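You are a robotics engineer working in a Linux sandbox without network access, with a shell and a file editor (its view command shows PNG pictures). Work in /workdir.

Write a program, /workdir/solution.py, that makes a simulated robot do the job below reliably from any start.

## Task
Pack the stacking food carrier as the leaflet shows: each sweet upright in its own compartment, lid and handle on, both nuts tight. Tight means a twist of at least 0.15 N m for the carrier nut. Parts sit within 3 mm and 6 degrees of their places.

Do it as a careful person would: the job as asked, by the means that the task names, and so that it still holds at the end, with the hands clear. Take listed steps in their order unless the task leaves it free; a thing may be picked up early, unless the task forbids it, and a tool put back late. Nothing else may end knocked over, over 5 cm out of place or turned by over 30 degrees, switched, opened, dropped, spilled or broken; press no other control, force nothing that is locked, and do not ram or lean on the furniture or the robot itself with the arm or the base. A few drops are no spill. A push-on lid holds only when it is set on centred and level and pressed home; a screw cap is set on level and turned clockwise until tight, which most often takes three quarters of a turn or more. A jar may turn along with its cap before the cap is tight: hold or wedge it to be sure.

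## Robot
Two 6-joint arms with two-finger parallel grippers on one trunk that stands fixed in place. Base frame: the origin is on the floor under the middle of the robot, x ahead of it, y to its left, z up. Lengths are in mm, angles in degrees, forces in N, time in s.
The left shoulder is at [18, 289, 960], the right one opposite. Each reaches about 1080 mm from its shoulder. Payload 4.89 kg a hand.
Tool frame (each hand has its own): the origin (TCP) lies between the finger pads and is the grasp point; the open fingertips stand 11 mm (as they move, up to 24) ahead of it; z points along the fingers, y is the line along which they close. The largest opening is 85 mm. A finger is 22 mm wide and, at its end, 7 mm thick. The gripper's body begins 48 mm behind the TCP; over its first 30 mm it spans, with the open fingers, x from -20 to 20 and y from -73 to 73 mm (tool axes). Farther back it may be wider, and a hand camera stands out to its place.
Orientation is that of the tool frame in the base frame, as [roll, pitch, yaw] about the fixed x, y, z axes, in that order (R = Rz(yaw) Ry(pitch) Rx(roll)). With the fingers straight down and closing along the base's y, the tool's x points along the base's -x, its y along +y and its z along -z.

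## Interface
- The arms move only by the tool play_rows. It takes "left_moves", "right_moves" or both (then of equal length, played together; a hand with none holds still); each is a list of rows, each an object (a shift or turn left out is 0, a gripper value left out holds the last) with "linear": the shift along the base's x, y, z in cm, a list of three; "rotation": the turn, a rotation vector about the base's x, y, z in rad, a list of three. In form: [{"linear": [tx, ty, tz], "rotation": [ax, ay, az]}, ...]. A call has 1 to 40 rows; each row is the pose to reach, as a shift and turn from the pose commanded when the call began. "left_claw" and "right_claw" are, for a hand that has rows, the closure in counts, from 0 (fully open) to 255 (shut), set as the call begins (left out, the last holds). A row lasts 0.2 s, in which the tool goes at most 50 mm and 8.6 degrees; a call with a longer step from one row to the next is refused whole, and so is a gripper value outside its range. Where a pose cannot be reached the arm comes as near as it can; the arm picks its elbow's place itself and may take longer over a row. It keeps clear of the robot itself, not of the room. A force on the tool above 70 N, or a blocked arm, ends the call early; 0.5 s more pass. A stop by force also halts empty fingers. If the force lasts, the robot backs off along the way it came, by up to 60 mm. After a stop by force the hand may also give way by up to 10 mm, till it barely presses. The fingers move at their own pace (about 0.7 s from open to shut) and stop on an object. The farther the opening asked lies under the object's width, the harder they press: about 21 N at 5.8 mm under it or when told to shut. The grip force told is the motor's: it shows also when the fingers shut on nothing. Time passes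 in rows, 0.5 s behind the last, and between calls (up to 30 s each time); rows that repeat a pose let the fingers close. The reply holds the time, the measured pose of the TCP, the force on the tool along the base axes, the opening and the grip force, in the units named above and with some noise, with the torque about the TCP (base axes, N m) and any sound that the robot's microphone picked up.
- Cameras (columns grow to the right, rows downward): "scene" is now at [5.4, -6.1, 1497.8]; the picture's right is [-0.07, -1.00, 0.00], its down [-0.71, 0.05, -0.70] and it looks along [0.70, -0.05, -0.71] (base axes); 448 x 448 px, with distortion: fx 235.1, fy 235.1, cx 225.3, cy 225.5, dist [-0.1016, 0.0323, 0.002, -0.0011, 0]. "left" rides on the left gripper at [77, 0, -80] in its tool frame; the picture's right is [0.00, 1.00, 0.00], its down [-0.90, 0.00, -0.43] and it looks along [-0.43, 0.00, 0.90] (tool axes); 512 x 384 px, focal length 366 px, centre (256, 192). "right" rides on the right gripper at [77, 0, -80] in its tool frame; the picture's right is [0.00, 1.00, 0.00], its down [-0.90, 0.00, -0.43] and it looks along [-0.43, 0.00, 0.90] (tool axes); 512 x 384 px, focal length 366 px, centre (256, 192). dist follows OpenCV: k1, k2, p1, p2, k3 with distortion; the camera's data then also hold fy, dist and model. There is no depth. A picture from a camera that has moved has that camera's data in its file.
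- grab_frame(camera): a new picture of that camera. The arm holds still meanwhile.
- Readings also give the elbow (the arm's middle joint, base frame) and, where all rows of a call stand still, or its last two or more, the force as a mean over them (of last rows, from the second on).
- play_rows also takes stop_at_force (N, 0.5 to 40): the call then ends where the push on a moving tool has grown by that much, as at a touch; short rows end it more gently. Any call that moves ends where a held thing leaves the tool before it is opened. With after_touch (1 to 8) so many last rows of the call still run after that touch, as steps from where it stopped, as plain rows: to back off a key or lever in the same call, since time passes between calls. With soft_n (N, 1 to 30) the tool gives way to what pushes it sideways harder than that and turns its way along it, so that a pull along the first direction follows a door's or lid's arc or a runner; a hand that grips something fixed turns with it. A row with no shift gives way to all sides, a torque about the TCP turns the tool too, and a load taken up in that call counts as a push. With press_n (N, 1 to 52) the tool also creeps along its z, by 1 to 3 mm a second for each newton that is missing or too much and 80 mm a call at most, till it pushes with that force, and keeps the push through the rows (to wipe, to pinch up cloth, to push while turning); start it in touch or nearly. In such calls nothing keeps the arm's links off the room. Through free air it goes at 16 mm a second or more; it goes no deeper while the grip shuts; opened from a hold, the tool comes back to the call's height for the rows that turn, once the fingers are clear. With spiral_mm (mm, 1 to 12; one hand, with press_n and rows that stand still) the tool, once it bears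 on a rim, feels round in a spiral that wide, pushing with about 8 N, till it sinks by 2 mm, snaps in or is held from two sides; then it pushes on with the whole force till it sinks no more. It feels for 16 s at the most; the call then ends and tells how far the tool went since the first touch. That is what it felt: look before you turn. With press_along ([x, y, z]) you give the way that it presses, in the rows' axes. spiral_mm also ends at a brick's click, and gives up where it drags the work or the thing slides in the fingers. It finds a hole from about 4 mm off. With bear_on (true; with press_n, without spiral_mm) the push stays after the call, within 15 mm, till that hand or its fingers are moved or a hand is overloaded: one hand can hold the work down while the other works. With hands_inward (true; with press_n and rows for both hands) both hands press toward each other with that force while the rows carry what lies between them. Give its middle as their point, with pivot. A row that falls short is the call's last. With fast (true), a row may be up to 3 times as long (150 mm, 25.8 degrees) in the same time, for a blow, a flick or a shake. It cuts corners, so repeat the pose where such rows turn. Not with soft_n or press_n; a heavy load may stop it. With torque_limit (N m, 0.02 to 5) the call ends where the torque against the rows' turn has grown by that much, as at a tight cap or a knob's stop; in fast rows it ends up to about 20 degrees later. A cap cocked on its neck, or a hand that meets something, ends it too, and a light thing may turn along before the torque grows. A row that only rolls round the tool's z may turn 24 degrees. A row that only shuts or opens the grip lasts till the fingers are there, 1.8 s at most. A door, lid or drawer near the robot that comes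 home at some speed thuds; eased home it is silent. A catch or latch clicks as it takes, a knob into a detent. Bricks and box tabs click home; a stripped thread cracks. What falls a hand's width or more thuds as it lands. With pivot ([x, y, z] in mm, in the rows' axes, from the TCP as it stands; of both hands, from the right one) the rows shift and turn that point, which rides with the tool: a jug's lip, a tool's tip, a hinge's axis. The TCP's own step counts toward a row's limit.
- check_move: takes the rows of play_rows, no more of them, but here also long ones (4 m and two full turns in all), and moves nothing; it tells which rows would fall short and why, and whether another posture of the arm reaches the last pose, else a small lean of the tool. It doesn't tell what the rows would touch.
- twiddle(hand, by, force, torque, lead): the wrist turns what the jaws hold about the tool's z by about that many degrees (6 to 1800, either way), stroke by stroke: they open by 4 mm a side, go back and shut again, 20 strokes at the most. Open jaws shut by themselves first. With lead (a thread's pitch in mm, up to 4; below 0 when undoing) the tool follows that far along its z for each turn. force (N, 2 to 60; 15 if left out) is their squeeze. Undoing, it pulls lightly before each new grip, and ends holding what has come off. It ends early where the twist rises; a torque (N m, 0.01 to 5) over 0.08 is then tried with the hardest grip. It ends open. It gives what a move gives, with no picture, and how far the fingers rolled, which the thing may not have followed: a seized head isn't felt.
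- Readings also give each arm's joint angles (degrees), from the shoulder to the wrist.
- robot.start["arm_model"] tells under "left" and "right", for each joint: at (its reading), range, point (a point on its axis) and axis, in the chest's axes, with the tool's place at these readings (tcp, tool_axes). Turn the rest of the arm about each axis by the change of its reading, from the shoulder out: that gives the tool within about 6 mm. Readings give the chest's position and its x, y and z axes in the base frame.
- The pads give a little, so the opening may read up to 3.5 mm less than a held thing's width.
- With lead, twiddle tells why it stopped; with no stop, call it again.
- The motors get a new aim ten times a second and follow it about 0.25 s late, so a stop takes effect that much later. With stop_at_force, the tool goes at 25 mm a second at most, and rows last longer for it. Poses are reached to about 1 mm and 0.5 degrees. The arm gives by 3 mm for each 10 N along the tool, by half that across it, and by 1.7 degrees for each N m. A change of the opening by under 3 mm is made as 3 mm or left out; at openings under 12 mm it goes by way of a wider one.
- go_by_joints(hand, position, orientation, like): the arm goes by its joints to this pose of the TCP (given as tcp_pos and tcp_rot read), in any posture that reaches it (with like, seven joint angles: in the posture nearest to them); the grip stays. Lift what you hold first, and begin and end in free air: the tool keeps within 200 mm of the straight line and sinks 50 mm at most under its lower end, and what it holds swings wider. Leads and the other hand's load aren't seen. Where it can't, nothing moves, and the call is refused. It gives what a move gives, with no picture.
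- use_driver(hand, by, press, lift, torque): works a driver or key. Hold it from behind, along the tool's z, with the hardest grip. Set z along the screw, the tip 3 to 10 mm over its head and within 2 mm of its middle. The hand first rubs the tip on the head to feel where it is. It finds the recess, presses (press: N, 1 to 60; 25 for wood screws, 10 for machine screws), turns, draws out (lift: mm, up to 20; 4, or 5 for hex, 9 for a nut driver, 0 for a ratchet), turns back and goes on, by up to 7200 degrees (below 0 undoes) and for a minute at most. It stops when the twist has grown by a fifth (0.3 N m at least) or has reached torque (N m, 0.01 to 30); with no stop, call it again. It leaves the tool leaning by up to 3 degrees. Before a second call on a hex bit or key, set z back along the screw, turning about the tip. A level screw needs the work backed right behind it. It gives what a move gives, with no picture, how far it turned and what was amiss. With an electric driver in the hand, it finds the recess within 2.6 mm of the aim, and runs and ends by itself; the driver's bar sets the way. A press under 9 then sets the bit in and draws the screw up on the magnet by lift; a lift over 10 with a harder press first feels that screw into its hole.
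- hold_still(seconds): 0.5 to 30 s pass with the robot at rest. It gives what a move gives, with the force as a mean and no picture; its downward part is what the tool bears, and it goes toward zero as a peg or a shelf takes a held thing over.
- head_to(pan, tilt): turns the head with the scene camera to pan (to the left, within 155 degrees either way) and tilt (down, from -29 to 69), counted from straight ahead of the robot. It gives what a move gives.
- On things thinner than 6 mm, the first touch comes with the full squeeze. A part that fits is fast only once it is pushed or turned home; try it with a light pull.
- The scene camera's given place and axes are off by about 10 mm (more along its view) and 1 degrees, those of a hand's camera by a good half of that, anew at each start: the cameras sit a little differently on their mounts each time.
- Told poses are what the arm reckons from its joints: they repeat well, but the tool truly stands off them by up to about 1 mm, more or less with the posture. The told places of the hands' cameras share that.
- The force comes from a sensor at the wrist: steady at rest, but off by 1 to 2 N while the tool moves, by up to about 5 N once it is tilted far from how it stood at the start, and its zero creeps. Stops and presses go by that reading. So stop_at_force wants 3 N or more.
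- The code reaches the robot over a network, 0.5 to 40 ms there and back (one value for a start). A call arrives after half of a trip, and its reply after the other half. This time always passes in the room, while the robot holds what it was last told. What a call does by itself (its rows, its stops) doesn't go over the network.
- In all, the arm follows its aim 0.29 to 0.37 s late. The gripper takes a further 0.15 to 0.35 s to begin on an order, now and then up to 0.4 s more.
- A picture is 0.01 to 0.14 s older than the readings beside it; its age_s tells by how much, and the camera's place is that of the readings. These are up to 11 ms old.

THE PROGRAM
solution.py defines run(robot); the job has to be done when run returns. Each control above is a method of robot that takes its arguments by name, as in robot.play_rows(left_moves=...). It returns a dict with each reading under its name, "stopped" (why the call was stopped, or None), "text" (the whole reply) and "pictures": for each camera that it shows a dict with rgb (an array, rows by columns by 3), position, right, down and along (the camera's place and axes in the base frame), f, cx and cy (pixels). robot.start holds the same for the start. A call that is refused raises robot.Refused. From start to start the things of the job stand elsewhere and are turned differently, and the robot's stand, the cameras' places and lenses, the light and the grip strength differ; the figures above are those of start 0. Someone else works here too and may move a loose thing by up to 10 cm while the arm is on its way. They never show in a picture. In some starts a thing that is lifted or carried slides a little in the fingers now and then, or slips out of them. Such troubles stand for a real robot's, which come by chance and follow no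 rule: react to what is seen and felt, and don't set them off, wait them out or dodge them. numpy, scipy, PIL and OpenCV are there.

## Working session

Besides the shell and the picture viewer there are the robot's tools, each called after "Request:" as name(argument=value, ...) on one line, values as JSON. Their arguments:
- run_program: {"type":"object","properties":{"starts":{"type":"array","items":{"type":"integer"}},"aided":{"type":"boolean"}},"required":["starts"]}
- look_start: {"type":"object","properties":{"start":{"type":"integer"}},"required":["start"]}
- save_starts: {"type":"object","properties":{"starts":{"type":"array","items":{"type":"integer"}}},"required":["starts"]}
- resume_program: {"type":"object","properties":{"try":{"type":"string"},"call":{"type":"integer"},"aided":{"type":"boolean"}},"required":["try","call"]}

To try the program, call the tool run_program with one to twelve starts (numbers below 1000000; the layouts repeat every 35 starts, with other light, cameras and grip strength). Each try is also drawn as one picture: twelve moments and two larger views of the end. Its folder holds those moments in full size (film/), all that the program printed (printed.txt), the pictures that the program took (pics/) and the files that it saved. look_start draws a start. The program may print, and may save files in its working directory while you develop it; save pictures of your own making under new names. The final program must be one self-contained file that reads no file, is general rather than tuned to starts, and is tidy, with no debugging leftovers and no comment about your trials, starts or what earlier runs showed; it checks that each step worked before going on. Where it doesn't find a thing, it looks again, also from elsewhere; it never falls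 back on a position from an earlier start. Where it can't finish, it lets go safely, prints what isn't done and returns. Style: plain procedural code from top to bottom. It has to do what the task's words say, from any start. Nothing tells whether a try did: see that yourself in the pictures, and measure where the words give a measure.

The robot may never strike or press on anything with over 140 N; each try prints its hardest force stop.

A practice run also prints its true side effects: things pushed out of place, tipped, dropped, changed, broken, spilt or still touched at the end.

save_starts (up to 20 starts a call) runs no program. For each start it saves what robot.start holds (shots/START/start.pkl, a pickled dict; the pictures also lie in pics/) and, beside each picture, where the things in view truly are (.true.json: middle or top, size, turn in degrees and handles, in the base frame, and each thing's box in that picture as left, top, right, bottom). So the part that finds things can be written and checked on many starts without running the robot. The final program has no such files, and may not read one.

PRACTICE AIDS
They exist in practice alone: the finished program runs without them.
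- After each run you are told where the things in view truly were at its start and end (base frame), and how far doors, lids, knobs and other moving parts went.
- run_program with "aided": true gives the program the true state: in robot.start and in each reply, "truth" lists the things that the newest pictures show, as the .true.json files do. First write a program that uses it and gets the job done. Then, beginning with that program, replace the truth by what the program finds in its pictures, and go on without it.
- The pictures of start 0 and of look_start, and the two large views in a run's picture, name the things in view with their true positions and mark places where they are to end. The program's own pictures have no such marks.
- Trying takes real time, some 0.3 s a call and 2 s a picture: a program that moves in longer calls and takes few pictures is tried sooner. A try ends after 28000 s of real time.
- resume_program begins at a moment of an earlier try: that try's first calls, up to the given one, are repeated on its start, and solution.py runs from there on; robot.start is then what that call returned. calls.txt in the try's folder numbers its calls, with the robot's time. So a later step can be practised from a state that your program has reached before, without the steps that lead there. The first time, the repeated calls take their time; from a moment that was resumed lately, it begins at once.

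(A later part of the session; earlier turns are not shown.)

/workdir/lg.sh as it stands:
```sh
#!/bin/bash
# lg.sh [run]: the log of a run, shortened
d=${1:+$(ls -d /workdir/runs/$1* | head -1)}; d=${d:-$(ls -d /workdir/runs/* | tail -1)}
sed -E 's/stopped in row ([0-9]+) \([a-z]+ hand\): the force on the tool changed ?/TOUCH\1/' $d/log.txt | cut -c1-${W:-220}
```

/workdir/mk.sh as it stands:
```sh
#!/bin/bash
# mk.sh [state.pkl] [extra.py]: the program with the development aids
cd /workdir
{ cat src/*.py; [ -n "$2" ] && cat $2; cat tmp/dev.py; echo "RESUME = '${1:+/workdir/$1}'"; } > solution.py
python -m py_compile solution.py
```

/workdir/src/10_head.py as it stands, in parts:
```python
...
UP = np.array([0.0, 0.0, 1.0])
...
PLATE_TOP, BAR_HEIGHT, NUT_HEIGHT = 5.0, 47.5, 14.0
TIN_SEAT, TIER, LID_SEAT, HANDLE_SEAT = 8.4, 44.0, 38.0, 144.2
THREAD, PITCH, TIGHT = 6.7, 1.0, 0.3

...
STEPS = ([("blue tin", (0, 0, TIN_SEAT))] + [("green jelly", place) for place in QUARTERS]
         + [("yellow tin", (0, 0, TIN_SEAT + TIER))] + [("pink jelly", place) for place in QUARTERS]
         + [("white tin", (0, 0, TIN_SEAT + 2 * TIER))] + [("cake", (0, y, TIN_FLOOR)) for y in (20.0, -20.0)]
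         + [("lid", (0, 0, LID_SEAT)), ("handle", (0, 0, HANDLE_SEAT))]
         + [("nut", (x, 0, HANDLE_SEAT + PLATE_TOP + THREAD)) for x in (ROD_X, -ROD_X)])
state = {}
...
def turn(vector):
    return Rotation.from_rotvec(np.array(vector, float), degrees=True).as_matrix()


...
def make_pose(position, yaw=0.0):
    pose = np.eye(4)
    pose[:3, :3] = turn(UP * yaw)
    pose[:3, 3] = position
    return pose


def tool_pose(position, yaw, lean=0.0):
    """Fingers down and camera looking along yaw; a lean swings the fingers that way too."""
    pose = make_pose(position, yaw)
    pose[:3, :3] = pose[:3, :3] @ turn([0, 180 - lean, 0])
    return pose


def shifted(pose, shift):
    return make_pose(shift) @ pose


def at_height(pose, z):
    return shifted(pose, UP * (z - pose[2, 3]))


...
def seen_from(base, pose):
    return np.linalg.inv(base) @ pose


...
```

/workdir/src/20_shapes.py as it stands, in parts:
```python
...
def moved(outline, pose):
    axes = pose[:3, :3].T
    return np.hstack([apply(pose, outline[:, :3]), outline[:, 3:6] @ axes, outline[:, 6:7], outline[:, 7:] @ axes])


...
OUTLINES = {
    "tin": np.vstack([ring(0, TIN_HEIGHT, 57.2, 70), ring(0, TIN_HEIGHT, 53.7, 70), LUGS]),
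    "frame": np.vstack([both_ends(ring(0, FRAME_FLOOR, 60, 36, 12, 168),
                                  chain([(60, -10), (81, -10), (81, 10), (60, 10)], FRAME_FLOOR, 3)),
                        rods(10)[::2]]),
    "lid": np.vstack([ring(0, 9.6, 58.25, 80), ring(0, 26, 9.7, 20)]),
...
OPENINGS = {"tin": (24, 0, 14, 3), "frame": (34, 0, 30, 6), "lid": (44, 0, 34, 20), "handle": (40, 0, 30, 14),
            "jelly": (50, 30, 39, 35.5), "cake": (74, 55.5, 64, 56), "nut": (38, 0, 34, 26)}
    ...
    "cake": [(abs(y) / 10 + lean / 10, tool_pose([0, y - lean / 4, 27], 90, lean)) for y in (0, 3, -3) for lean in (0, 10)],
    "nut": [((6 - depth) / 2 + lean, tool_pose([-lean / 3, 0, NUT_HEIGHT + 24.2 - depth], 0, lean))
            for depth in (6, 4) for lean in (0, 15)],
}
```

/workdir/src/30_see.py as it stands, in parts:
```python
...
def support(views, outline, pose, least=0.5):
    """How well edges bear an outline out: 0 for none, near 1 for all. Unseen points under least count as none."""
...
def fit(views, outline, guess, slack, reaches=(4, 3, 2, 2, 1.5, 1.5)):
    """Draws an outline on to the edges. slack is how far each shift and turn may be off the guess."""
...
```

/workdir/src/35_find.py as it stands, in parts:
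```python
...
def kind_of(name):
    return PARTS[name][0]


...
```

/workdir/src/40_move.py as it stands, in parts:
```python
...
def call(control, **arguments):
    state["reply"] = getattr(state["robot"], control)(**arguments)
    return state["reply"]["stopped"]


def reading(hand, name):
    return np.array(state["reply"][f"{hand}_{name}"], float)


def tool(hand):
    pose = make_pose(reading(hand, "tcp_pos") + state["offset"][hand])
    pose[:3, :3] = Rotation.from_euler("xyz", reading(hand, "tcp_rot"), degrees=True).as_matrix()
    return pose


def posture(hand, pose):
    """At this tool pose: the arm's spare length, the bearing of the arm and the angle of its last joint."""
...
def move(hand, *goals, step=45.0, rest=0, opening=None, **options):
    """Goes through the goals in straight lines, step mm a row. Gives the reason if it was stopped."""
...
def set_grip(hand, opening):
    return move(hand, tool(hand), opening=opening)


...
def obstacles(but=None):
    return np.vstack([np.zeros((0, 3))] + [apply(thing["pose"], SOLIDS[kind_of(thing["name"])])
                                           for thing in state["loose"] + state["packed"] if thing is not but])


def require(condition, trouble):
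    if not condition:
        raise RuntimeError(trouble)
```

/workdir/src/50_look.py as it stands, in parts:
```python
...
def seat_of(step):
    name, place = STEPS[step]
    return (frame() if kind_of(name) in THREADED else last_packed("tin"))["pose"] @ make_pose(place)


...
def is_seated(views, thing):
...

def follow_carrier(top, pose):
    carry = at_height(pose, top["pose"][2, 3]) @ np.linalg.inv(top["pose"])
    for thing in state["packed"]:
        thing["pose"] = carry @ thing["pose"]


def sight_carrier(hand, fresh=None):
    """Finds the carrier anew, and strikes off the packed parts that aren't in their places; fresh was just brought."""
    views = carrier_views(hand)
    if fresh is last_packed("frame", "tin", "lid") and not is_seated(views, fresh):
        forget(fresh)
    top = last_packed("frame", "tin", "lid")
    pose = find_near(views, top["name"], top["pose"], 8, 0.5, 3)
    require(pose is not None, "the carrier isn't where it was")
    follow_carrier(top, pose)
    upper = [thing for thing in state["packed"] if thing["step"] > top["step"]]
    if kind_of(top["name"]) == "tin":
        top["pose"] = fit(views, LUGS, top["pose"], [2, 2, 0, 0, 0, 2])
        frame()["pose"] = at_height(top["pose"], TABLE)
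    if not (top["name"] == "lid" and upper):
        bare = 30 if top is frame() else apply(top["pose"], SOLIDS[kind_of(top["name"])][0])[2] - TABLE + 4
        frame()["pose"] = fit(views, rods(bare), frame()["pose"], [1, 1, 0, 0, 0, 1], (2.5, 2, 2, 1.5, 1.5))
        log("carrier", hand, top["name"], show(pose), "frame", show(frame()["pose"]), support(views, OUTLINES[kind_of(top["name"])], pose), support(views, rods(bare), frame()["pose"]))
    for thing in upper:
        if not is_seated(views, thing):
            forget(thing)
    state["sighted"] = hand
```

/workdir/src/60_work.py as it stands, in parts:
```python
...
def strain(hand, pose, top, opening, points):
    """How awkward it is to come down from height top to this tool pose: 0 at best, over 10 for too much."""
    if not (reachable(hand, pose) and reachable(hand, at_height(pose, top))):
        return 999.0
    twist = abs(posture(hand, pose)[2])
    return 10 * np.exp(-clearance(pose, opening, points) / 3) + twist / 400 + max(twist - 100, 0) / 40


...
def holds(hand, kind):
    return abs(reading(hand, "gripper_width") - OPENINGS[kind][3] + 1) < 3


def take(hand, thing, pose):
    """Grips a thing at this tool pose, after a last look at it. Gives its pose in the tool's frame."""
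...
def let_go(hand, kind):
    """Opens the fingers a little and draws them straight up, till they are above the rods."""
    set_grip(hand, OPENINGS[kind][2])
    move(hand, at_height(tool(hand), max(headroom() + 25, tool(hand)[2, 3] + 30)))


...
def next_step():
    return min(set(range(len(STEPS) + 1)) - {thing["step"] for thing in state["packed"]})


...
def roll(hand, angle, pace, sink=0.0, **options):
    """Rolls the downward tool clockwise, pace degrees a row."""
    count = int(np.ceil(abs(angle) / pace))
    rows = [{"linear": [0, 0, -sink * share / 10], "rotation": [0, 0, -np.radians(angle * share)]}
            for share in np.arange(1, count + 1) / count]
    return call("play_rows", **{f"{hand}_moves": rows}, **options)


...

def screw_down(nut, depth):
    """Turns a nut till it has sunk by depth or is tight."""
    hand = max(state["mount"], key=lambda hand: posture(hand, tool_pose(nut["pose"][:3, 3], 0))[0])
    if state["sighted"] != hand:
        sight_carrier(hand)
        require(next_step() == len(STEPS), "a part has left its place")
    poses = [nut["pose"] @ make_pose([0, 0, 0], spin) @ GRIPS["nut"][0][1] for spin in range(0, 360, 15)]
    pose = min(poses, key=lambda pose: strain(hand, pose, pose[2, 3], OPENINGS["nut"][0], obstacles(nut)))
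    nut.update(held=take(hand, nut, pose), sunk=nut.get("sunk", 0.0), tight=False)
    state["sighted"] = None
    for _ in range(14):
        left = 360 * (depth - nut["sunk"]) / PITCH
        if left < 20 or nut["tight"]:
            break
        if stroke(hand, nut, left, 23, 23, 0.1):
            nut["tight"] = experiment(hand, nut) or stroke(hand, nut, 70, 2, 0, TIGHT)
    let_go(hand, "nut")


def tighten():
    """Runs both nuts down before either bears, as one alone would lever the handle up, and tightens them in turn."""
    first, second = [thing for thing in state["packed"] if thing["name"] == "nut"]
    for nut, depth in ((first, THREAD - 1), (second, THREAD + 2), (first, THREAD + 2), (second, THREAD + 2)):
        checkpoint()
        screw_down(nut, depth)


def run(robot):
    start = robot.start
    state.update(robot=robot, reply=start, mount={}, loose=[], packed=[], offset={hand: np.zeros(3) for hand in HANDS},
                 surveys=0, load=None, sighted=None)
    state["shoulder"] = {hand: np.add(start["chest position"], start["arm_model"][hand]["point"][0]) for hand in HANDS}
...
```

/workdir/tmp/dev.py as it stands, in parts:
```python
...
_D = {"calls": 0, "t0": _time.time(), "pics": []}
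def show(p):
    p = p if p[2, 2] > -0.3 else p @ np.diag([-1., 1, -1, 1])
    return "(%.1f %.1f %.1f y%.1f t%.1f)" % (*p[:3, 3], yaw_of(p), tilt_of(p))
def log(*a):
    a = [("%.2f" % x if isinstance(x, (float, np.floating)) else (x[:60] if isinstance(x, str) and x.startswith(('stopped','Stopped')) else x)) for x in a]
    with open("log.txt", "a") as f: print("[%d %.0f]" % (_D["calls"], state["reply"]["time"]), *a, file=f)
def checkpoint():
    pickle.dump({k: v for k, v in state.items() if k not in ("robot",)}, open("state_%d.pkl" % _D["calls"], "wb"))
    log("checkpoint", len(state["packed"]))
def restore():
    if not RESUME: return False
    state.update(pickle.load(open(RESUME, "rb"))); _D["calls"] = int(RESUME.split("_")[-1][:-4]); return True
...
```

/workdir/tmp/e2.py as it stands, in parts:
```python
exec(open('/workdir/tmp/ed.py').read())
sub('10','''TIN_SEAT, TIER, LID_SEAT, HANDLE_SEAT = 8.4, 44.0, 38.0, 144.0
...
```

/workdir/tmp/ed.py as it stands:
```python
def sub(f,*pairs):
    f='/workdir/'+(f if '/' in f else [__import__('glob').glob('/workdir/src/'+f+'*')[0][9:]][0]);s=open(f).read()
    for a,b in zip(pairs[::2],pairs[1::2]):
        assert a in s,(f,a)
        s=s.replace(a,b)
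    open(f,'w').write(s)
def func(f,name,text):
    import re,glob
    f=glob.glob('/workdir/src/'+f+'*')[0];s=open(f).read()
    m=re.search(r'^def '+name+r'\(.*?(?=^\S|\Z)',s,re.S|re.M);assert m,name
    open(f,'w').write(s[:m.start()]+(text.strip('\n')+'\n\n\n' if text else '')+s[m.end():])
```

```bash
cd /workdir && W=260 ./lg.sh | grep -v -E "checkpoint|\] (plan|grip|take|down)" | sed -E 's/\.0([],])/\1/g; s/ +/ /g'
```

```text
[246 502] carrier right white tin (762.7 -8.8 816.5 y1.7 t0.0) frame (762.6 -8.8 720.0 y1.3 t0.0) 0.82 0.61
[254 517] in hand [-0.59 0. -0.03] [ 0.48 0.27 -0.02] 0.86 [-0.11 0. -0.54] [0.68 0.6 0.06] 0.86
[258 525] seat None [-0.07 -0.1 0.35] [-0.7 0.3 1.4]
[264 534] carrier right white tin (762.8 -8.9 816.4 y1.7 t0.0) frame (763.0 -8.9 720.0 y1.5 t0.0) 0.81 0.54
[264 534] seated cake (-0.2 -1.3 0.3 y0.9 t0.0) 0.85
[271 548] in hand [-0.16 -0. 0. ] [ 0.25 0.29 -0.08] 0.73 [-0.3 -0. 0.13] [ 0.33 0.16 -0.04] 0.73
[274 554] seat None [ 0.58 0.42 -0.26] [-0.1 0.1 1.7]
[280 564] carrier right white tin (762.6 -8.8 816.4 y1.7 t0.0) frame (762.6 -8.9 720.0 y1.4 t0.0) 0.81 0.59
[280 564] seated cake (-0.3 -1.3 -0.0 y1.1 t0.0) 0.83
[280 564] seated cake (0.6 1.2 0.0 y0.4 t0.0) 0.82
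[285 578] carrier left white tin (763.2 -9.0 816.4 y1.8 t0.0) frame (763.1 -8.8 720.0 y1.2 t0.0) 0.82 0.76
[285 578] seated cake (-0.2 -1.2 0.3 y1.0 t0.0) 0.88
[285 578] seated cake (0.8 1.1 0.5 y-0.1 t0.0) 0.86
[292 592] in hand [ 0.53 -0.59 -0.51] [ 0.16 -0.37 -0. ] 0.91 [ 0.51 -0.56 -0.62] [ 0.18 -0.26 0. ] 0.91
[296 599] seat TOUCH10[-0.21 -0.05 0.21] [ 0.1 -0.4 0.2]
[302 610] seated lid (0.0 -0.1 0.3 y0.0 t0.0) 0.94
[302 610] carrier left lid (763.2 -9.2 854.7 y1.8 t0.0) frame (763.0 -8.9 720.0 y1.2 t0.0) 0.94 0.70
[307 622] carrier right lid (762.9 -8.8 854.6 y1.8 t0.0) frame (762.8 -8.4 720.0 y1.0 t0.0) 0.94 0.70
[316 637] in hand [ 0.26 0.06 -0.12] [-0.49 0.05 0.02] 0.51 [-0.04 0.02 -1.13] [-0.7 0.55 -0.08] 0.56
[317 639] over [0. 0. 0.] [ 0.13 -0.13 0. ] [0.1 0.15 0.05]
[318 641] entry None [ 0.49 -0.43 14.63] [-0.4 0.4 0.3]
[320 644] seat TOUCH8[ 0.1 -0.2 1.33] [-0.5 0.3 0.8]
[326 656] seated handle (-0.2 -0.9 1.2 y0.1 t0.0) 0.69
[333 674] in hand [-0.27 0.2 -0.02] [-0.08 0.02 -0. ] 0.79 [ 0.24 0.15 -1. ] [-0.26 2.2 -0.01] 0.81
[335 676] over [0. 0. 0.] [-0.13 0.18 0.22] [-0.02 0.01 -0.03]
[336 678] entry None [0.17 0.49 3.32] [-0.9 0.7 0.8]
[338 681] seat TOUCH5[0.2 0. 0.12] [-0.7 0.8 1.3]
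[344 693] seated handle (-0.3 -1.0 0.7 y0.4 t0.0) 0.56
[344 693] seated nut (-0.2 0.3 0.4 y0.0 t0.0) 0.86
[351 708] in hand [-0.39 0.32 -0.04] [-0.08 -0.06 -0. ] 0.69 [ 0.28 0.3 -1.24] [-0.36 2.12 -0.01] 0.71
[352 710] over [0. 0. 0.] [0.09 0.16 0.34] [ 0.03 -0.15 -0.03]
[353 712] entry None [0.01 0.14 2.74] [-1. 0.5 1.1]
[355 714] seat TOUCH5[-0.3 -0.2 -0.06] [-1.2 0.2 0.8]
[361 725] seated handle (-0.0 -0.6 1.5 y0.4 t0.0) 0.46
[361 725] seated nut (-0.2 0.3 0.4 y0.0 t0.0) 0.85
[361 725] seated nut (-0.3 -0.3 0.7 y0.0 t0.0) 0.85
[368 738] stroke 151.70 None 0.42 (833.5 -7.0 907.9 y-135.8 t0.1) [-0.9 0.7 0.9] [-0.08 -0.09 0.02] 6.8
[372 749] stroke 310.31 None 1.28 (833.8 -6.7 907.6 y-136.0 t0.1) [-0.7 0.3 3.4] [-0.05 -0.15 0.01] 7.9
[376 759] stroke 310.17 None 2.15 (833.6 -7.0 906.2 y-136.0 t0.2) [-1.2 0. 0.7] [ 0.01 -0.15 -0.01] 5.7
[380 769] stroke 309.99 None 3.01 (833.6 -7.2 905.2 y-135.6 t0.2) [-1.6 0.3 0.9] [-0.03 -0.16 0. ] 8.4
[384 779] stroke 310.31 None 3.87 (833.7 -7.0 904.6 y-136.0 t0.2) [-1.1 0.6 0.7] [-0.09 -0.12 0.01] 8.3
[388 789] stroke 310.00 None 4.73 (833.9 -7.2 903.4 y-136.0 t0.3) [-0.6 0.1 0.9] [ 0.01 -0.07 -0.02] 6.4
[392 798] stroke 310.39 None 5.59 (833.9 -7.1 902.5 y-135.7 t0.1) [-0.9 0.7 0.5] [-0.1 -0.14 0.01] 7.6
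[396 806] stroke 37.94 None 5.70 (833.9 -7.3 901.6 y136.4 t0.2) [-1.6 0.3 -0.5] [-0.06 -0.16 -0.03] 7.9
[402 818] seated handle (-0.6 -1.0 -0.1 y-0.0 t0.0) 0.43
[402 818] seated nut (0.0 0.3 0.0 y0.0 t0.0) 0.87
[402 818] seated nut (-0.3 -0.4 0.1 y0.0 t0.0) 0.86
[410 832] stroke 147.98 None 0.41 (691.5 -9.9 908.1 y-132.3 t0.3) [-1.3 0.2 0.8] [-0.02 -0.11 0.02] 7.1
[414 841] stroke 310.17 None 1.27 (691.5 -10.0 907.5 y-132.3 t0.3) [-1.2 0.6 0.4] [-0.07 -0.17 -0.01] 5.7
[418 851] stroke 310.11 None 2.13 (691.6 -9.9 905.9 y-132.2 t0.5) [-1.1 0.3 0.5] [-0.04 -0.17 0. ] 7.9
[422 861] stroke 309.96 None 3.00 (692.0 -9.6 905.4 y-132.3 t0.4) [-0.8 0.1 0.9] [-0.01 -0.16 0. ] 7.9
[426 871] stroke 309.98 None 3.86 (691.8 -9.4 904.2 y-132.2 t0.4) [-1. 0. 0.7] [ 0.03 -0.18 -0.02] 5.6
[430 880] stroke 310.23 None 4.72 (691.2 -10.3 904.4 y-132.6 t0.5) [-1.6 0.6 0.8] [ 0.01 -0.08 0.01] 6.7
[434 890] stroke 310.45 None 5.58 (691.3 -9.8 903.2 y-132.8 t0.3) [-1.2 0.5 0.8] [-0.03 -0.09 0.04] 7.4
[438 896] STOP stopped in row 5 (right hand): the torque grew by the amount
[438 898] stroke 310.38 stopped in row 5 (right hand): the torque grew by the amount 5.81 (691.2 -10.0 903.2 y96.3 t0.4) [-1.2 -0.2 0.5] [ 0.05 -0.14 -0.06] 7.7
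[445 905] x0 [0. 0. 0.] [([762, -9, 892], 1, 0), ([691, -9, 877], -153, 0), ([833, -7, 877], 40, 0)]
[450 909] x 118.70 [0.07 0.05 0.04] [-1.5 0.3 0.3] [([762, -9, 892], 1, 0), ([691, -9, 877], -156, 0), ([833, -8, 877], 40, 0)]
[455 913] x 114.90 [0.08 0.04 0.04] [-0.9 0. 0.6] [([762, -9, 892], 1, 0), ([691, -9, 877], -157, 0), ([833, -8, 877], 40, 0)]
[460 918] x 110.80 [0.06 0.04 0.03] [-1.6 -0.1 0.5] [([762, -9, 892], 1, 0), ([691, -9, 877], -157, 0), ([833, -8, 877], 40, 0)]
[465 922] x 106.80 [0.04 0.04 0.03] [-1. 0.2 0.9] [([762, -9, 892], 1, 0), ([691, -9, 877], -157, 0), ([833, -8, 877], 40, 0)]
[470 926] x 102.90 [0.03 0.02 0.01] [-1.1 0. 0.5] [([762, -9, 892], 0, 0), ([691, -9, 877], -158, 0), ([833, -8, 877], 40, 0)]
[475 930] x 98.90 [ 0.02 -0.02 -0.01] [-0.8 -0.3 0.6] [([762, -9, 892], 0, 0), ([691, -9, 877], -158, 0), ([833, -8, 877], 40, 0)]
[480 934] x 94.90 [0.1 0.03 0.02] [-0.8 -0.2 0.6] [([762, -9, 892], 0, 0), ([691, -9, 877], -158, 0), ([833, -8, 877], 40, 0)]
[485 938] x 90.90 [0.08 0.03 0.02] [-1.6 0. 0.8] [([762, -9, 892], 0, 0), ([691, -9, 877], -161, 0), ([833, -8, 877], 40, 0)]
[490 943] x 87.00 [0.11 0.06 0.05] [-1.3 0.3 1. ] [([762, -9, 892], 0, 0), ([691, -9, 877], -162, 0), ([833, -8, 877], 40, 0)]
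[495 947] x 82.90 [0.09 0.06 0.04] [-1.1 0.4 0.8] [([762, -9, 892], 0, 0), ([691, -9, 877], -163, 0), ([833, -8, 877], 40, 0)]
[500 951] x 78.80 [0.08 0.06 0.05] [-3.6 0.6 0.8] [([763, -9, 892], 0, 0), ([691, -8, 877], -163, 0), ([833, -8, 877], 39, 0)]
[505 955] x 75.10 [0.07 0.05 0.04] [-1.1 0.2 0.6] [([763, -9, 892], 0, 0), ([691, -8, 877], -164, 0), ([833, -8, 877], 39, 0)]
[510 959] x 70.90 [0.06 0.05 0.05] [-2.1 0.2 0.8] [([763, -9, 892], 0, 0), ([692, -8, 877], -164, 0), ([834, -8, 877], 39, 0)]
[515 964] x 66.80 [0.06 0.04 0.03] [-4.6 0.5 0.8] [([763, -9, 892], 0, 0), ([692, -8, 877], -164, 0), ([834, -8, 877], 39, 0)]
[520 968] x 62.80 [ 0.02 0. -0.03] [-4.2 0.7 0.6] [([763, -9, 892], 0, 0), ([692, -8, 877], -164, 0), ([834, -8, 877], 39, 0)]
[525 972] x 59.10 [0.09 0.09 0.07] [-3.6 1.7 0.4] [([764, -9, 892], -1, 0), ([693, -7, 877], -165, 0), ([835, -9, 877], 39, 0)]
[530 976] x 55.00 [0.16 0.12 0.1 ] [-1.6 3.2 0.9] [([764, -9, 892], -1, 0), ([693, -7, 877], -166, 0), ([835, -9, 877], 39, 0)]
[535 980] x 51.00 [0.13 0.1 0.09] [-1.8 2.5 0.6] [([765, -9, 892], -1, 0), ([693, -7, 877], -166, 0), ([835, -9, 877], 38, 0)]
[540 984] x 47.00 [0.1 0.09 0.08] [-4.1 1.7 0.8] [([765, -9, 892], -2, 0), ([694, -6, 877], -167, 0), ([836, -10, 877], 38, 0)]
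[545 989] x 42.90 [0.1 0.08 0.06] [-4.2 0.7 1.4] [([766, -9, 892], -2, 0), ([695, -6, 877], -168, 0), ([836, -10, 877], 37, 0)]
[550 993] x 39.00 [0.11 0.11 0.1 ] [-4.6 1.9 0.9] [([766, -9, 892], -2, 0), ([695, -6, 877], -168, 0), ([837, -11, 877], 38, 0)]
[555 997] x 34.90 [0.08 0.08 0.08] [-3.7 2.5 1.6] [([766, -10, 892], -2, 0), ([695, -7, 877], -168, 0), ([837, -11, 877], 38, 0)]
[560 1001] x 31.00 [-0.01 -0.03 -0.03] [-3.5 1.2 0.8] [([766, -10, 892], -1, 0), ([695, -7, 877], -168, 0), ([837, -11, 877], 38, 0)]
[565 1006] x 27.00 [0.12 0.08 0.07] [-3.9 2.7 0.9] [([766, -10, 892], -1, 0), ([695, -8, 877], -168, 0), ([837, -11, 877], 38, 0)]
[570 1010] x 23.10 [0.13 0.11 0.1 ] [-1.3 3.2 2.5] [([766, -10, 892], -1, 0), ([695, -8, 877], -168, 0), ([837, -11, 877], 38, 0)]
[576 1021] seated handle (-0.1 -1.0 0.4 y-2.2 t0.0) 0.45
[576 1021] seated nut (0.3 -2.6 -0.1 y0.0 t0.0) 0.91
[576 1021] seated nut (0.0 2.8 0.7 y0.0 t0.0) 0.83
[576 1021] TROUBLE a part has left its place
```

```bash
cd /workdir && ls runs/019_start0/state_* && cat > tmp/x_nut2.py <<'EOF'
def run(robot):
    state.update(robot=robot); restore(); state["reply"] = robot.start; _D["calls"] = 438; h = "right"
    def tr(): return [(t["centre"], t["yaw"]) for t in state["robot"].grab_frame(camera=h)["truth"] if "nut" in t["name"]]
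    def st(*a): log(*a, show(tool(h)), reading(h, "force"), reading(h, "wrist_torque")[2], reading(h, "gripper_width"), tr())
    def back():
        set_grip(h, 33); roll(h, posture(h, tool(h))[2] - 140, 23); set_grip(h, 0)
    def ladder(sign, lims, pace=2):
        for lim in lims:
            s = roll(h, sign * 36, pace, torque_limit=lim); st("lim", sign, lim, (s or "")[:18])
            if not s: break
    set_grip(h, 0); st("start")
    ladder(1, (0.15, 0.2, 0.25, 0.3, 0.35, 0.4, 0.5))
    set_grip(h, 33); set_grip(h, 0)
    ladder(-1, (0.05, 0.1, 0.15, 0.2, 0.25, 0.3, 0.4))
    for tq in (0.2, 0.3, 0.45):
        o = robot.twiddle(hand=h, by=360, lead=1, force=15, torque=tq); state["reply"] = o
        st("tw", tq, [l for l in o["text"].split("\n") if not l.startswith(("left", "chest", "head", "right", "time"))])
    set_grip(h, 0)
    ladder(-1, (0.05, 0.1, 0.15, 0.2, 0.25, 0.3, 0.4))
    set_grip(h, 33); roll(h, posture(h, tool(h))[2] - 140, 23); st("deeper", move(h, shifted(tool(h), -UP * 4), step=1, stop_at_force=3)); set_grip(h, 0)
    ladder(1, (0.1, 0.1, 0.1))
    ladder(1, (0.1, 0.2, 0.25, 0.3, 0.35, 0.4, 0.5))
    ladder(1, (0.3, 0.35, 0.4, 0.5), 6)
    set_grip(h, 33); set_grip(h, 0)
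    ladder(-1, (0.05, 0.1, 0.15, 0.2, 0.25, 0.3, 0.4))
EOF
cp runs/019_start0/state_398.pkl tmp/ ; ./mk.sh tmp/state_398.pkl tmp/x_nut2.py
```

```text
runs/019_start0/state_241.pkl
runs/019_start0/state_264.pkl
runs/019_start0/state_280.pkl
runs/019_start0/state_302.pkl
runs/019_start0/state_326.pkl
runs/019_start0/state_344.pkl
runs/019_start0/state_361.pkl
runs/019_start0/state_398.pkl
runs/019_start0/state_572.pkl
```

Request:
resume_program(try="019_start0", call=438, aided=true)

```text
start 0: the program ran to its end; ended at 1031 s after 52 calls; force stops 0; side effects: none; picture: runs/020_start0/film.png
truly, at the start (base frame, mm): carrier frame middle [865.0, -50.0, 803.0], turned -179.0 degrees; blue carrier tin middle [747.0, 167.0, 746.0], turned -48.0 degrees; yellow carrier tin middle [754.0, 299.0, 746.0], turned -48.0 degrees; white carrier tin middle [890.0, 159.0, 746.0], turned -48.0 degrees; carrier lid middle [898.0, 291.0, 738.0], turned -93.0 degrees; carrier handle middle [916.0, -311.0, 751.0], turned -90.0 degrees; green jelly mould middle [693.0, -247.0, 738.0], turned -90.0 degrees; green jelly mould middle [693.0, -313.0, 738.0], turned -90.0 degrees; green jelly mould middle [693.0, -379.0, 738.0], turned -90.0 degrees; green jelly mould middle [693.0, -445.0, 738.0], turned -90.0 degrees; pink jelly mould middle [761.0, -247.0, 738.0], turned -90.0 degrees; pink jelly mould middle [774.0, -309.0, 738.0], turned 83.0 degrees; pink jelly mould middle [761.0, -379.0, 738.0], turned -90.0 degrees; pink jelly mould middle [861.0, -507.0, 734.0], turned 95.0 degrees; layer cake middle [838.0, -261.0, 737.0], turned -90.0 degrees; layer cake middle [833.0, -374.0, 737.0], turned 37.0 degrees
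truly, at the end (base frame, mm): carrier frame middle [802.0, -26.0, 803.0], turned 160.0 degrees; blue carrier tin middle [801.0, -26.0, 750.0], turned -20.0 degrees; yellow carrier tin middle [801.0, -26.0, 794.0], turned -20.0 degrees; white carrier tin middle [802.0, -26.0, 838.0], turned -20.0 degrees; carrier lid middle [802.0, -26.0, 868.0], turned -143.0 degrees; carrier handle middle [802.0, -27.0, 892.0], turned -20.0 degrees; layer cake middle [808.0, -8.0, 833.0], turned -19.0 degrees; carrier nut middle [736.0, -2.0, 877.0], turned 158.0 degrees; brown tin tray middle [822.0, 229.0, 726.0], turned -93.0 degrees; brown sweets tray middle [798.0, -346.0, 726.0], turned -90.0 degrees
sim 1031 real 673 calls 490
```

```bash
cd /workdir && W=360 ./lg.sh | grep -v -E "STOP" | sed -E 's/\.0([],)])/\1/g; s/ +/ /g'
```

```text
[440 901] start (691.4 -9.8 903.5 y174.6 t0.6) [-1.5 0. 1.6] -0.01 25.5 [([692, -10, 877], -165), ([833, -8, 877], 41)]
[442 902] lim 1 0.15 stopped in row 3 ( (691.4 -9.8 903.5 y173.9 t0.6) [-1.2 0.1 0.7] -0.07 25.5 [([692, -10, 877], -168), ([833, -8, 877], 41)]
[444 903] lim 1 0.20 stopped in row 3 ( (691.5 -9.8 903.6 y172.6 t0.6) [-1. 0.7 0.3] -0.12 25.2 [([692, -10, 877], -170), ([833, -8, 877], 41)]
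[446 904] lim 1 0.25 stopped in row 3 ( (691.5 -9.8 903.5 y169.6 t0.6) [-1.1 0.4 0.7] -0.13 25.2 [([692, -10, 877], -173), ([833, -8, 877], 41)]
[448 906] lim 1 0.30 stopped in row 4 ( (691.5 -9.8 903.5 y165.0 t0.6) [-1. 0.5 0.4] -0.06 25.5 [([692, -10, 877], -176), ([833, -8, 877], 41)]
[450 912] lim 1 0.35 (691.5 -9.9 903.6 y129.6 t0.5) [-0.9 0.1 0.7] 0.18 25.5 [([692, -10, 877], -177), ([833, -8, 877], 41)]
[454 916] lim -1 0.05 stopped in row 2 ( (691.5 -9.9 903.7 y130.4 t0.5) [-1.1 0.4 1. ] 0.23 25.5 [([692, -10, 877], -178), ([833, -8, 877], 41)]
[456 917] lim -1 0.10 stopped in row 4 ( (691.6 -10.0 903.7 y136.1 t0.5) [-0.7 0.2 0.7] 0.18 25.2 [([692, -10, 877], -178), ([833, -8, 877], 41)]
[458 918] lim -1 0.15 stopped in row 3 ( (691.7 -10.0 903.7 y137.4 t0.5) [-1.2 -0.1 0.9] 0.15 25.2 [([692, -10, 877], -178), ([833, -8, 877], 41)]
[460 920] lim -1 0.20 stopped in row 3 ( (691.7 -10.0 903.7 y138.6 t0.5) [-1.5 0. 0.9] 0.13 25.2 [([692, -10, 877], -177), ([833, -8, 877], 41)]
[462 921] lim -1 0.25 stopped in row 3 ( (691.8 -10.1 903.7 y140.0 t0.5) [-1. -0.2 1. ] 0.11 25.2 [([692, -10, 877], -176), ([833, -8, 877], 41)]
[464 926] lim -1 0.30 (691.9 -9.7 903.8 y175.9 t0.5) [-1.3 0. 1. ] -0.05 25.2 [([691, -10, 877], -141), ([833, -8, 877], 41)]
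[466 939] tw 0.20 ['fingers rolled: 19.0', 'strokes: 2', 'stopped: the twist at the wrist rose to the torque asked for'] (691.8 -9.3 903.8 y144.0 t0.5) [-0.6 0. 0.2] -0.03 38.4 [([692, -9, 877], -172), ([834, -8, 877], 41)]
[468 993] tw 0.30 ['fingers rolled: 346.0', 'strokes: 6', 'stopped: the grip shut on nothing'] (699.4 -4.8 901.8 y-3.4 t0.5) [-1.5 0.2 0.8] 0.00 0.0 [([859, -47, 877], 23)]
[470 995] tw 0.45 ['fingers rolled: 0.0', 'strokes: 0', 'stopped: the jaws are shut, and hold nothing'] (699.4 -4.8 901.8 y-3.4 t0.5) [-1.2 0.2 0.5] 0.00 0.0 [([859, -47, 877], 23)]
[473 1003] lim -1 0.05 stopped in row 17 (698.9 -4.6 902.1 y27.0 t0.9) [-1.4 0.1 0.8] -0.02 0.0 [([724, -3, 877], 160), ([859, -47, 877], 22)]
[475 1008] lim -1 0.10 (698.8 -4.3 902.2 y63.1 t0.9) [-1.3 0.1 0.7] -0.04 0.0 [([724, -3, 877], 160), ([859, -47, 877], 22)]
[479 1012] deeper None (699.3 -5.3 897.5 y162.8 t0.6) [-1.1 0.2 0.5] -0.01 32.8 [([736, -2, 877], 158), ([869, -51, 877], 20)]
[482 1018] lim 1 0.10 (698.8 -4.8 897.9 y127.0 t0.8) [-1.1 0.1 0.8] -0.02 0.0 [([736, -2, 877], 158), ([869, -51, 877], 20)]
[484 1022] lim 1 0.10 (699.3 -4.6 897.8 y90.9 t0.8) [-1.1 0.8 0.4] -0.02 0.0 [([736, -2, 877], 158), ([869, -51, 877], 20)]
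[486 1024] lim 1 0.30 (699.1 -4.7 897.8 y54.8 t0.9) [-0.9 0.6 0.9] -0.03 0.0 [([736, -2, 877], 158), ([869, -51, 877], 20)]
[490 1031] lim -1 0.05 (698.7 -4.7 897.7 y90.8 t0.9) [-1.2 -0.1 0.5] -0.03 0.0 [([736, -2, 877], 158), ([869, -51, 877], 20)]
```

```bash
cd /workdir && grep -h "grip " runs/0*/log.txt | awk '{print $4,$5}' | sort | uniq -c | sort -k3 -n | awk '{printf "%s/%s ",$2,$3}'; python - <<'EOF'
s=open('/workdir/tmp/x_nut2.py').read()
s=s[:s.index('    set_grip(h, 0); st("start")')]+'''    def tw(tq, by=20):
        o = robot.twiddle(hand=h, by=by, lead=1, force=60, torque=tq); state["reply"] = o
        st("tw", tq, [l for l in o["text"].split("\\n") if not l.startswith(("left", "chest", "head", "right", "time"))])
    set_grip(h, 0); st("start")
    roll(h, 40, 4); st("slip"); set_grip(h, 33); st("open")
    for tq in (0.17, 0.21, 0.24, 0.27): tw(tq)
    st("deeper", move(h, shifted(tool(h), -UP * 5), step=1, stop_at_force=3))
    for tq in (0.21, 0.24, 0.27, 0.3, 0.33): tw(tq)
    set_grip(h, 0); roll(h, 30, 10); st("slip fast")
    set_grip(h, 33); st("open"); set_grip(h, 0); st("shut")
    for i in range(3): roll(h, -8, 4); st("back")
'''
open('/workdir/tmp/x_nut2.py','w').write(s)
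EOF
./mk.sh tmp/state_398.pkl tmp/x_nut2.py
```

```text
(832.3/-7.5 (832.8/-7.5 (833.5/-7.4 (833.0/-7.3 (833.1/-7.3 (833.2/-7.3 (831.7/-7.0 (833.0/-7.0 (833.3/-7.0 (831.5/-7.0 (831.6/-6.9 (831.8/-6.9 (831.9/-6.8 (831.8/-6.6 (831.4/-6.4 (831.7/-6.4 (831.8/-6.4 0.30/['fingers 58.5/0.0 the/grip 58.5/0.7 56.0/1.0 56.0/1.4 56.3/1.4 55.7/1.5 56.0/1.6 54.3/2.6 53.2/2.9 54.0/2.9 35.3/12.2 35.3/12.3 34.7/13.2 35.3/13.4 35.3/13.8 35.3/13.9 3.9/17.5 3.9/17.8 3.6/17.9 19.9/20.2 13.7/20.4 26.0/20.4 19.9/20.6 13.7/20.7 26.0/20.7 5.9/20.7 26.0/20.8 26.0/20.9 13.7/20.9 19.9/21.0 26.0/21.0 13.7/21.1 26.0/21.1 19.9/21.2 26.0/21.2 26.0/21.5 ['time:/804.9', ['time:/826.1', 
```

Request:
resume_program(try="019_start0", call=438, aided=true)

```text
start 0: the program ran to its end; ended at 1019 s after 39 calls; force stops 0; side effects: rt nut0 is still touched; picture: runs/021_start0/film.png
truly, at the start (base frame, mm): carrier frame middle [865.0, -50.0, 803.0], turned -179.0 degrees; blue carrier tin middle [747.0, 167.0, 746.0], turned -48.0 degrees; yellow carrier tin middle [754.0, 299.0, 746.0], turned -48.0 degrees; white carrier tin middle [890.0, 159.0, 746.0], turned -48.0 degrees; carrier lid middle [898.0, 291.0, 738.0], turned -93.0 degrees; carrier handle middle [916.0, -311.0, 751.0], turned -90.0 degrees; green jelly mould middle [693.0, -247.0, 738.0], turned -90.0 degrees; green jelly mould middle [693.0, -313.0, 738.0], turned -90.0 degrees; green jelly mould middle [693.0, -379.0, 738.0], turned -90.0 degrees; green jelly mould middle [693.0, -445.0, 738.0], turned -90.0 degrees; pink jelly mould middle [761.0, -247.0, 738.0], turned -90.0 degrees; pink jelly mould middle [774.0, -309.0, 738.0], turned 83.0 degrees; pink jelly mould middle [761.0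, -379.0, 738.0], turned -90.0 degrees; pink jelly mould middle [861.0, -507.0, 734.0], turned 95.0 degrees; layer cake middle [838.0, -261.0, 737.0], turned -90.0 degrees; layer cake middle [833.0, -374.0, 737.0], turned 37.0 degrees
truly, at the end (base frame, mm): carrier frame middle [763.0, -9.0, 803.0], turned 180.0 degrees; blue carrier tin middle [763.0, -10.0, 750.0], turned 0.0 degrees; yellow carrier tin middle [763.0, -10.0, 794.0], turned 0.0 degrees; white carrier tin middle [763.0, -9.0, 838.0], turned 0.0 degrees; carrier lid middle [763.0, -9.0, 868.0], turned -122.0 degrees; carrier handle middle [763.0, -10.0, 892.0], turned 0.0 degrees; carrier nut middle [692.0, -9.0, 877.0], turned -162.0 degrees; brown tin tray middle [822.0, 229.0, 726.0], turned -93.0 degrees; brown sweets tray middle [798.0, -346.0, 726.0], turned -90.0 degrees
sim 1019 real 172 calls 477
```

```bash
cd /workdir && W=360 ./lg.sh | grep -v -E "STOP" | sed -E 's/\.0([],)])/\1/g; s/ +/ /g'
```

```text
[440 901] start (691.4 -9.8 903.5 y174.6 t0.6) [-1.9 -0.2 1. ] 0.00 25.5 [([692, -10, 877], -165)]
[442 904] slip (691.6 -10.0 903.6 y135.1 t0.5) [-1.5 0. 0.8] 0.21 25.5 [([692, -10, 877], -176)]
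[444 905] open (691.6 -10.0 903.6 y134.5 t0.5) [-1. 0.2 0.8] -0.04 32.8 [([692, -10, 877], -176)]
[446 919] tw 0.17 ['fingers rolled: 0.0', 'strokes: 2', 'stopped: the twist at the wrist rose to the torque asked for'] (691.6 -10.0 903.8 y135.0 t0.5) [-1.3 0.2 0.5] -0.01 38.4 [([692, -10, 877], -177)]
[448 933] tw 0.21 ['fingers rolled: 0.0', 'strokes: 2', 'stopped: the twist at the wrist rose to the torque asked for'] (691.7 -10.1 904.0 y134.1 t0.5) [-1. 0.2 0.8] -0.04 38.4 [([691, -9, 877], -178)]
[450 948] tw 0.24 ['fingers rolled: 20.0', 'strokes: 2'] (691.5 -10.1 904.2 y114.4 t0.5) [-1. -0.1 0.5] -0.03 38.9 [([691, -9, 877], -178)]
[452 964] tw 0.27 ['fingers rolled: 20.0', 'strokes: 2'] (691.2 -10.1 904.3 y84.5 t0.5) [-1.1 0.1 0.5] -0.02 38.9 [([691, -9, 877], -179)]
[454 966] deeper None (691.1 -10.3 898.9 y84.5 t0.5) [-0.9 0.1 1. ] -0.04 38.9 [([691, -9, 877], -179)]
[456 979] tw 0.21 ['fingers rolled: 0.0', 'strokes: 2', 'stopped: the twist at the wrist rose to the torque asked for'] (691.0 -10.1 898.9 y74.1 t0.6) [-1.1 0. 1.3] -0.02 39.5 [([692, -8, 877], -180)]
[458 992] tw 0.24 ['fingers rolled: 0.0', 'strokes: 2', 'stopped: the twist at the wrist rose to the torque asked for'] (690.9 -10.1 898.9 y71.6 t0.6) [-0.9 -0.1 0.8] -0.03 38.9 [([692, -8, 877], 180)]
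[460 999] tw 0.27 ['fingers rolled: 20.0', 'strokes: 1'] (690.3 -9.6 898.8 y51.9 t0.7) [-0.9 0. 0.9] -0.04 38.9 [([691, -8, 877], 180)]
[462 1004] tw 0.30 ['fingers rolled: 20.0', 'strokes: 1'] (690.6 -9.3 898.8 y31.5 t0.9) [-1.3 0.4 0.6] -0.04 39.2 [([693, -7, 877], 178)]
[464 1011] tw 0.33 ['fingers rolled: 20.0', 'strokes: 1'] (689.8 -8.6 899.0 y11.6 t0.8) [-1.1 -0.1 0.8] -0.03 39.5 [([693, -8, 877], 178)]
[467 1013] slip fast (690.0 -8.2 899.0 y-18.2 t0.8) [-0.3 2.9 0.8] 0.22 25.2 [([692, -8, 877], 178)]
[469 1014] open (690.1 -9.0 898.9 y-18.3 t0.8) [-0.9 -0.1 0.6] -0.04 33.6 [([692, -9, 877], 178)]
[471 1016] shut (690.1 -8.7 899.1 y-18.2 t0.9) [-1.2 1.1 1.6] -0.02 25.2 [([692, -9, 877], 179)]
[473 1017] back (690.0 -9.0 899.1 y-10.9 t0.7) [-1.9 0.5 1. ] -0.25 25.2 [([692, -9, 877], -178)]
[475 1018] back (690.0 -9.3 899.1 y-2.6 t0.6) [-0.8 -0.5 0.8] -0.22 25.2 [([692, -9, 877], -170)]
[477 1019] back (689.8 -9.3 899.1 y5.4 t0.7) [-0.8 -1.1 0.5] -0.14 25.2 [([692, -9, 877], -162)]
```

```bash
cd /workdir && cat > tmp/e3.py <<'EOF'
exec(open('/workdir/tmp/ed.py').read())
sub('10','38.0, 144.2','38.0, 145.0','THREAD, PITCH, TIGHT = 6.7, 1.0, 0.3','THREAD, PITCH = 5.9, 1.0','(20.0, -20.0)','(19.2, -19.2)')
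sub('20','''            for depth in (6, 4) for lean in (0, 15)],
}''','''            for depth in (6, 4) for lean in (0, 15)],
}
TURNING_GRIP = tool_pose([0, 0, NUT_HEIGHT + 14.5], 0)''','[((6 - depth) / 2 + lean, tool_pose','[((8 - depth) / 3 + lean, tool_pose','for depth in (6, 4)','for depth in (8, 6, 4)')
func('60','stroke','''
def stroke(hand, nut, angle):
    """Turns the nut lightly by angle at most, from a new grip if the wrist needs one. Tells whether it came to bear."""
    twist = posture(hand, tool(hand))[2]
    if twist < -100:
        set_grip(hand, 33)
        roll(hand, twist - 155, 23)
        twist = posture(hand, tool(hand))[2]
    set_grip(hand, 23)
    require(holds(hand, "nut"), "the fingers lost the nut")
    angle = min(angle, twist + 155)
    sink = (tool(hand) - seat_of(nut["step"]) @ TURNING_GRIP)[2, 3] + nut["sunk"] + PITCH * angle / 360
    stopped = roll(hand, angle, 23, round(sink), torque_limit=0.1)
    nut["sunk"] += PITCH * (twist - posture(hand, tool(hand))[2]) / 360
    log("stroke", angle, stopped, nut["sunk"], show(tool(hand)), reading(hand, "force"), reading(hand, "wrist_torque"), reading(hand, "gripper_force"))
    return bool(stopped)


def bears_twist(hand, torque):
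    stopped = call("twiddle", hand=hand, by=36, lead=PITCH, force=60, torque=torque)
    log("twist", torque, [l for l in state["reply"]["text"].split("\\n") if not l.startswith(("left", "chest", "head", "right", "time"))])
    return "torque asked" in (stopped or "")
''')
func('60','screw_down','''
def screw_down(nut, depth):
    """Turns a nut till it has sunk by depth or is tight."""
    hand = max(state["mount"], key=lambda hand: min(posture(hand, tool_pose(nut["pose"][:3, 3] + UP * 80, 0))[0], 20)
               + 10 * (hand == state["sighted"]))
    if state["sighted"] != hand:
        sight_carrier(hand)
        require(next_step() == len(STEPS), "a part has left its place")
    poses = [nut["pose"] @ make_pose([0, 0, 0], spin) @ TURNING_GRIP for spin in range(0, 360, 15)]
    take(hand, nut, min(poses, key=lambda pose: strain(hand, pose, pose[2, 3], OPENINGS["nut"][0], obstacles(nut))))
    nut.update(sunk=nut.get("sunk", 0.0), tight=False)
    state["sighted"] = None
    for _ in range(12):
        left = 360 * (depth - nut["sunk"]) / PITCH
        if left < 60 or nut["tight"]:
            break
        if stroke(hand, nut, left):
            # A weak grip slips before the first twist is reached; the later ones then check what it has done.
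            nut["tight"] = any(bears_twist(hand, torque) for torque in (0.23, 0.18, 0.16))
    let_go(hand, "nut")
    sight_carrier(hand)
    require(next_step() == len(STEPS), "a part has left its place")
''')
func('60','tighten','''
def tighten():
    """Runs both nuts down before either bears, as one alone would lever the handle up, and tightens them in turn."""
    first, second = [thing for thing in state["packed"] if thing["name"] == "nut"]
    checkpoint()
    if first.get("sunk", 0) < THREAD - 1.5:
        screw_down(first, THREAD - 1)
    for nut in (second, first, second):
        checkpoint()
        screw_down(nut, THREAD + 3)
        require(nut["tight"] and nut["sunk"] > THREAD - 2, "a nut didn't come tight on the handle")
''')
func('50','follow_carrier','''
def follow_carrier(views, top, pose, fresh):
    """Moves all packed parts along with the top one. The round lid shows no turn, but the parts on it do."""
    known = [thing for thing in state["packed"] if thing["step"] >= top["step"] and thing is not fresh]
    if top["name"] == "lid" and len(known) > 1:
        outline = np.vstack([moved(OUTLINES[kind_of(thing["name"])], seen_from(top["pose"], thing["pose"])) for thing in known])
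        poses = [fit(views, outline, pose @ make_pose([0, 0, 0], spin), [2, 2, 1, 0, 0, 3]) for spin in range(-12, 13, 2)]
        pose = max(poses, key=lambda pose: support(views, outline, pose))
    carry = at_height(pose, top["pose"][2, 3]) @ np.linalg.inv(top["pose"])
    for thing in state["packed"]:
        thing["pose"] = carry @ thing["pose"]
''')
sub('50','follow_carrier(top, pose)','follow_carrier(views, top, pose, fresh)',
'''    for thing in upper:
        if not is_seated(views, thing):''','''    for thing in upper:
        if (thing["name"] != "handle" or len(upper) == 1) and not is_seated(views, thing):''')
sub('60','''    let_go(hand, "nut")
    sight_carrier(hand)''','''    nut["pose"] = at_height(nut["pose"], seat_of(nut["step"])[2, 3] - nut["sunk"])
    let_go(hand, "nut")
    sight_carrier(hand)''')
EOF
python tmp/e3.py && echo "TRIES = 3" > tmp/x3.py && ./mk.sh "" tmp/x3.py
```

```text
(no output)
```

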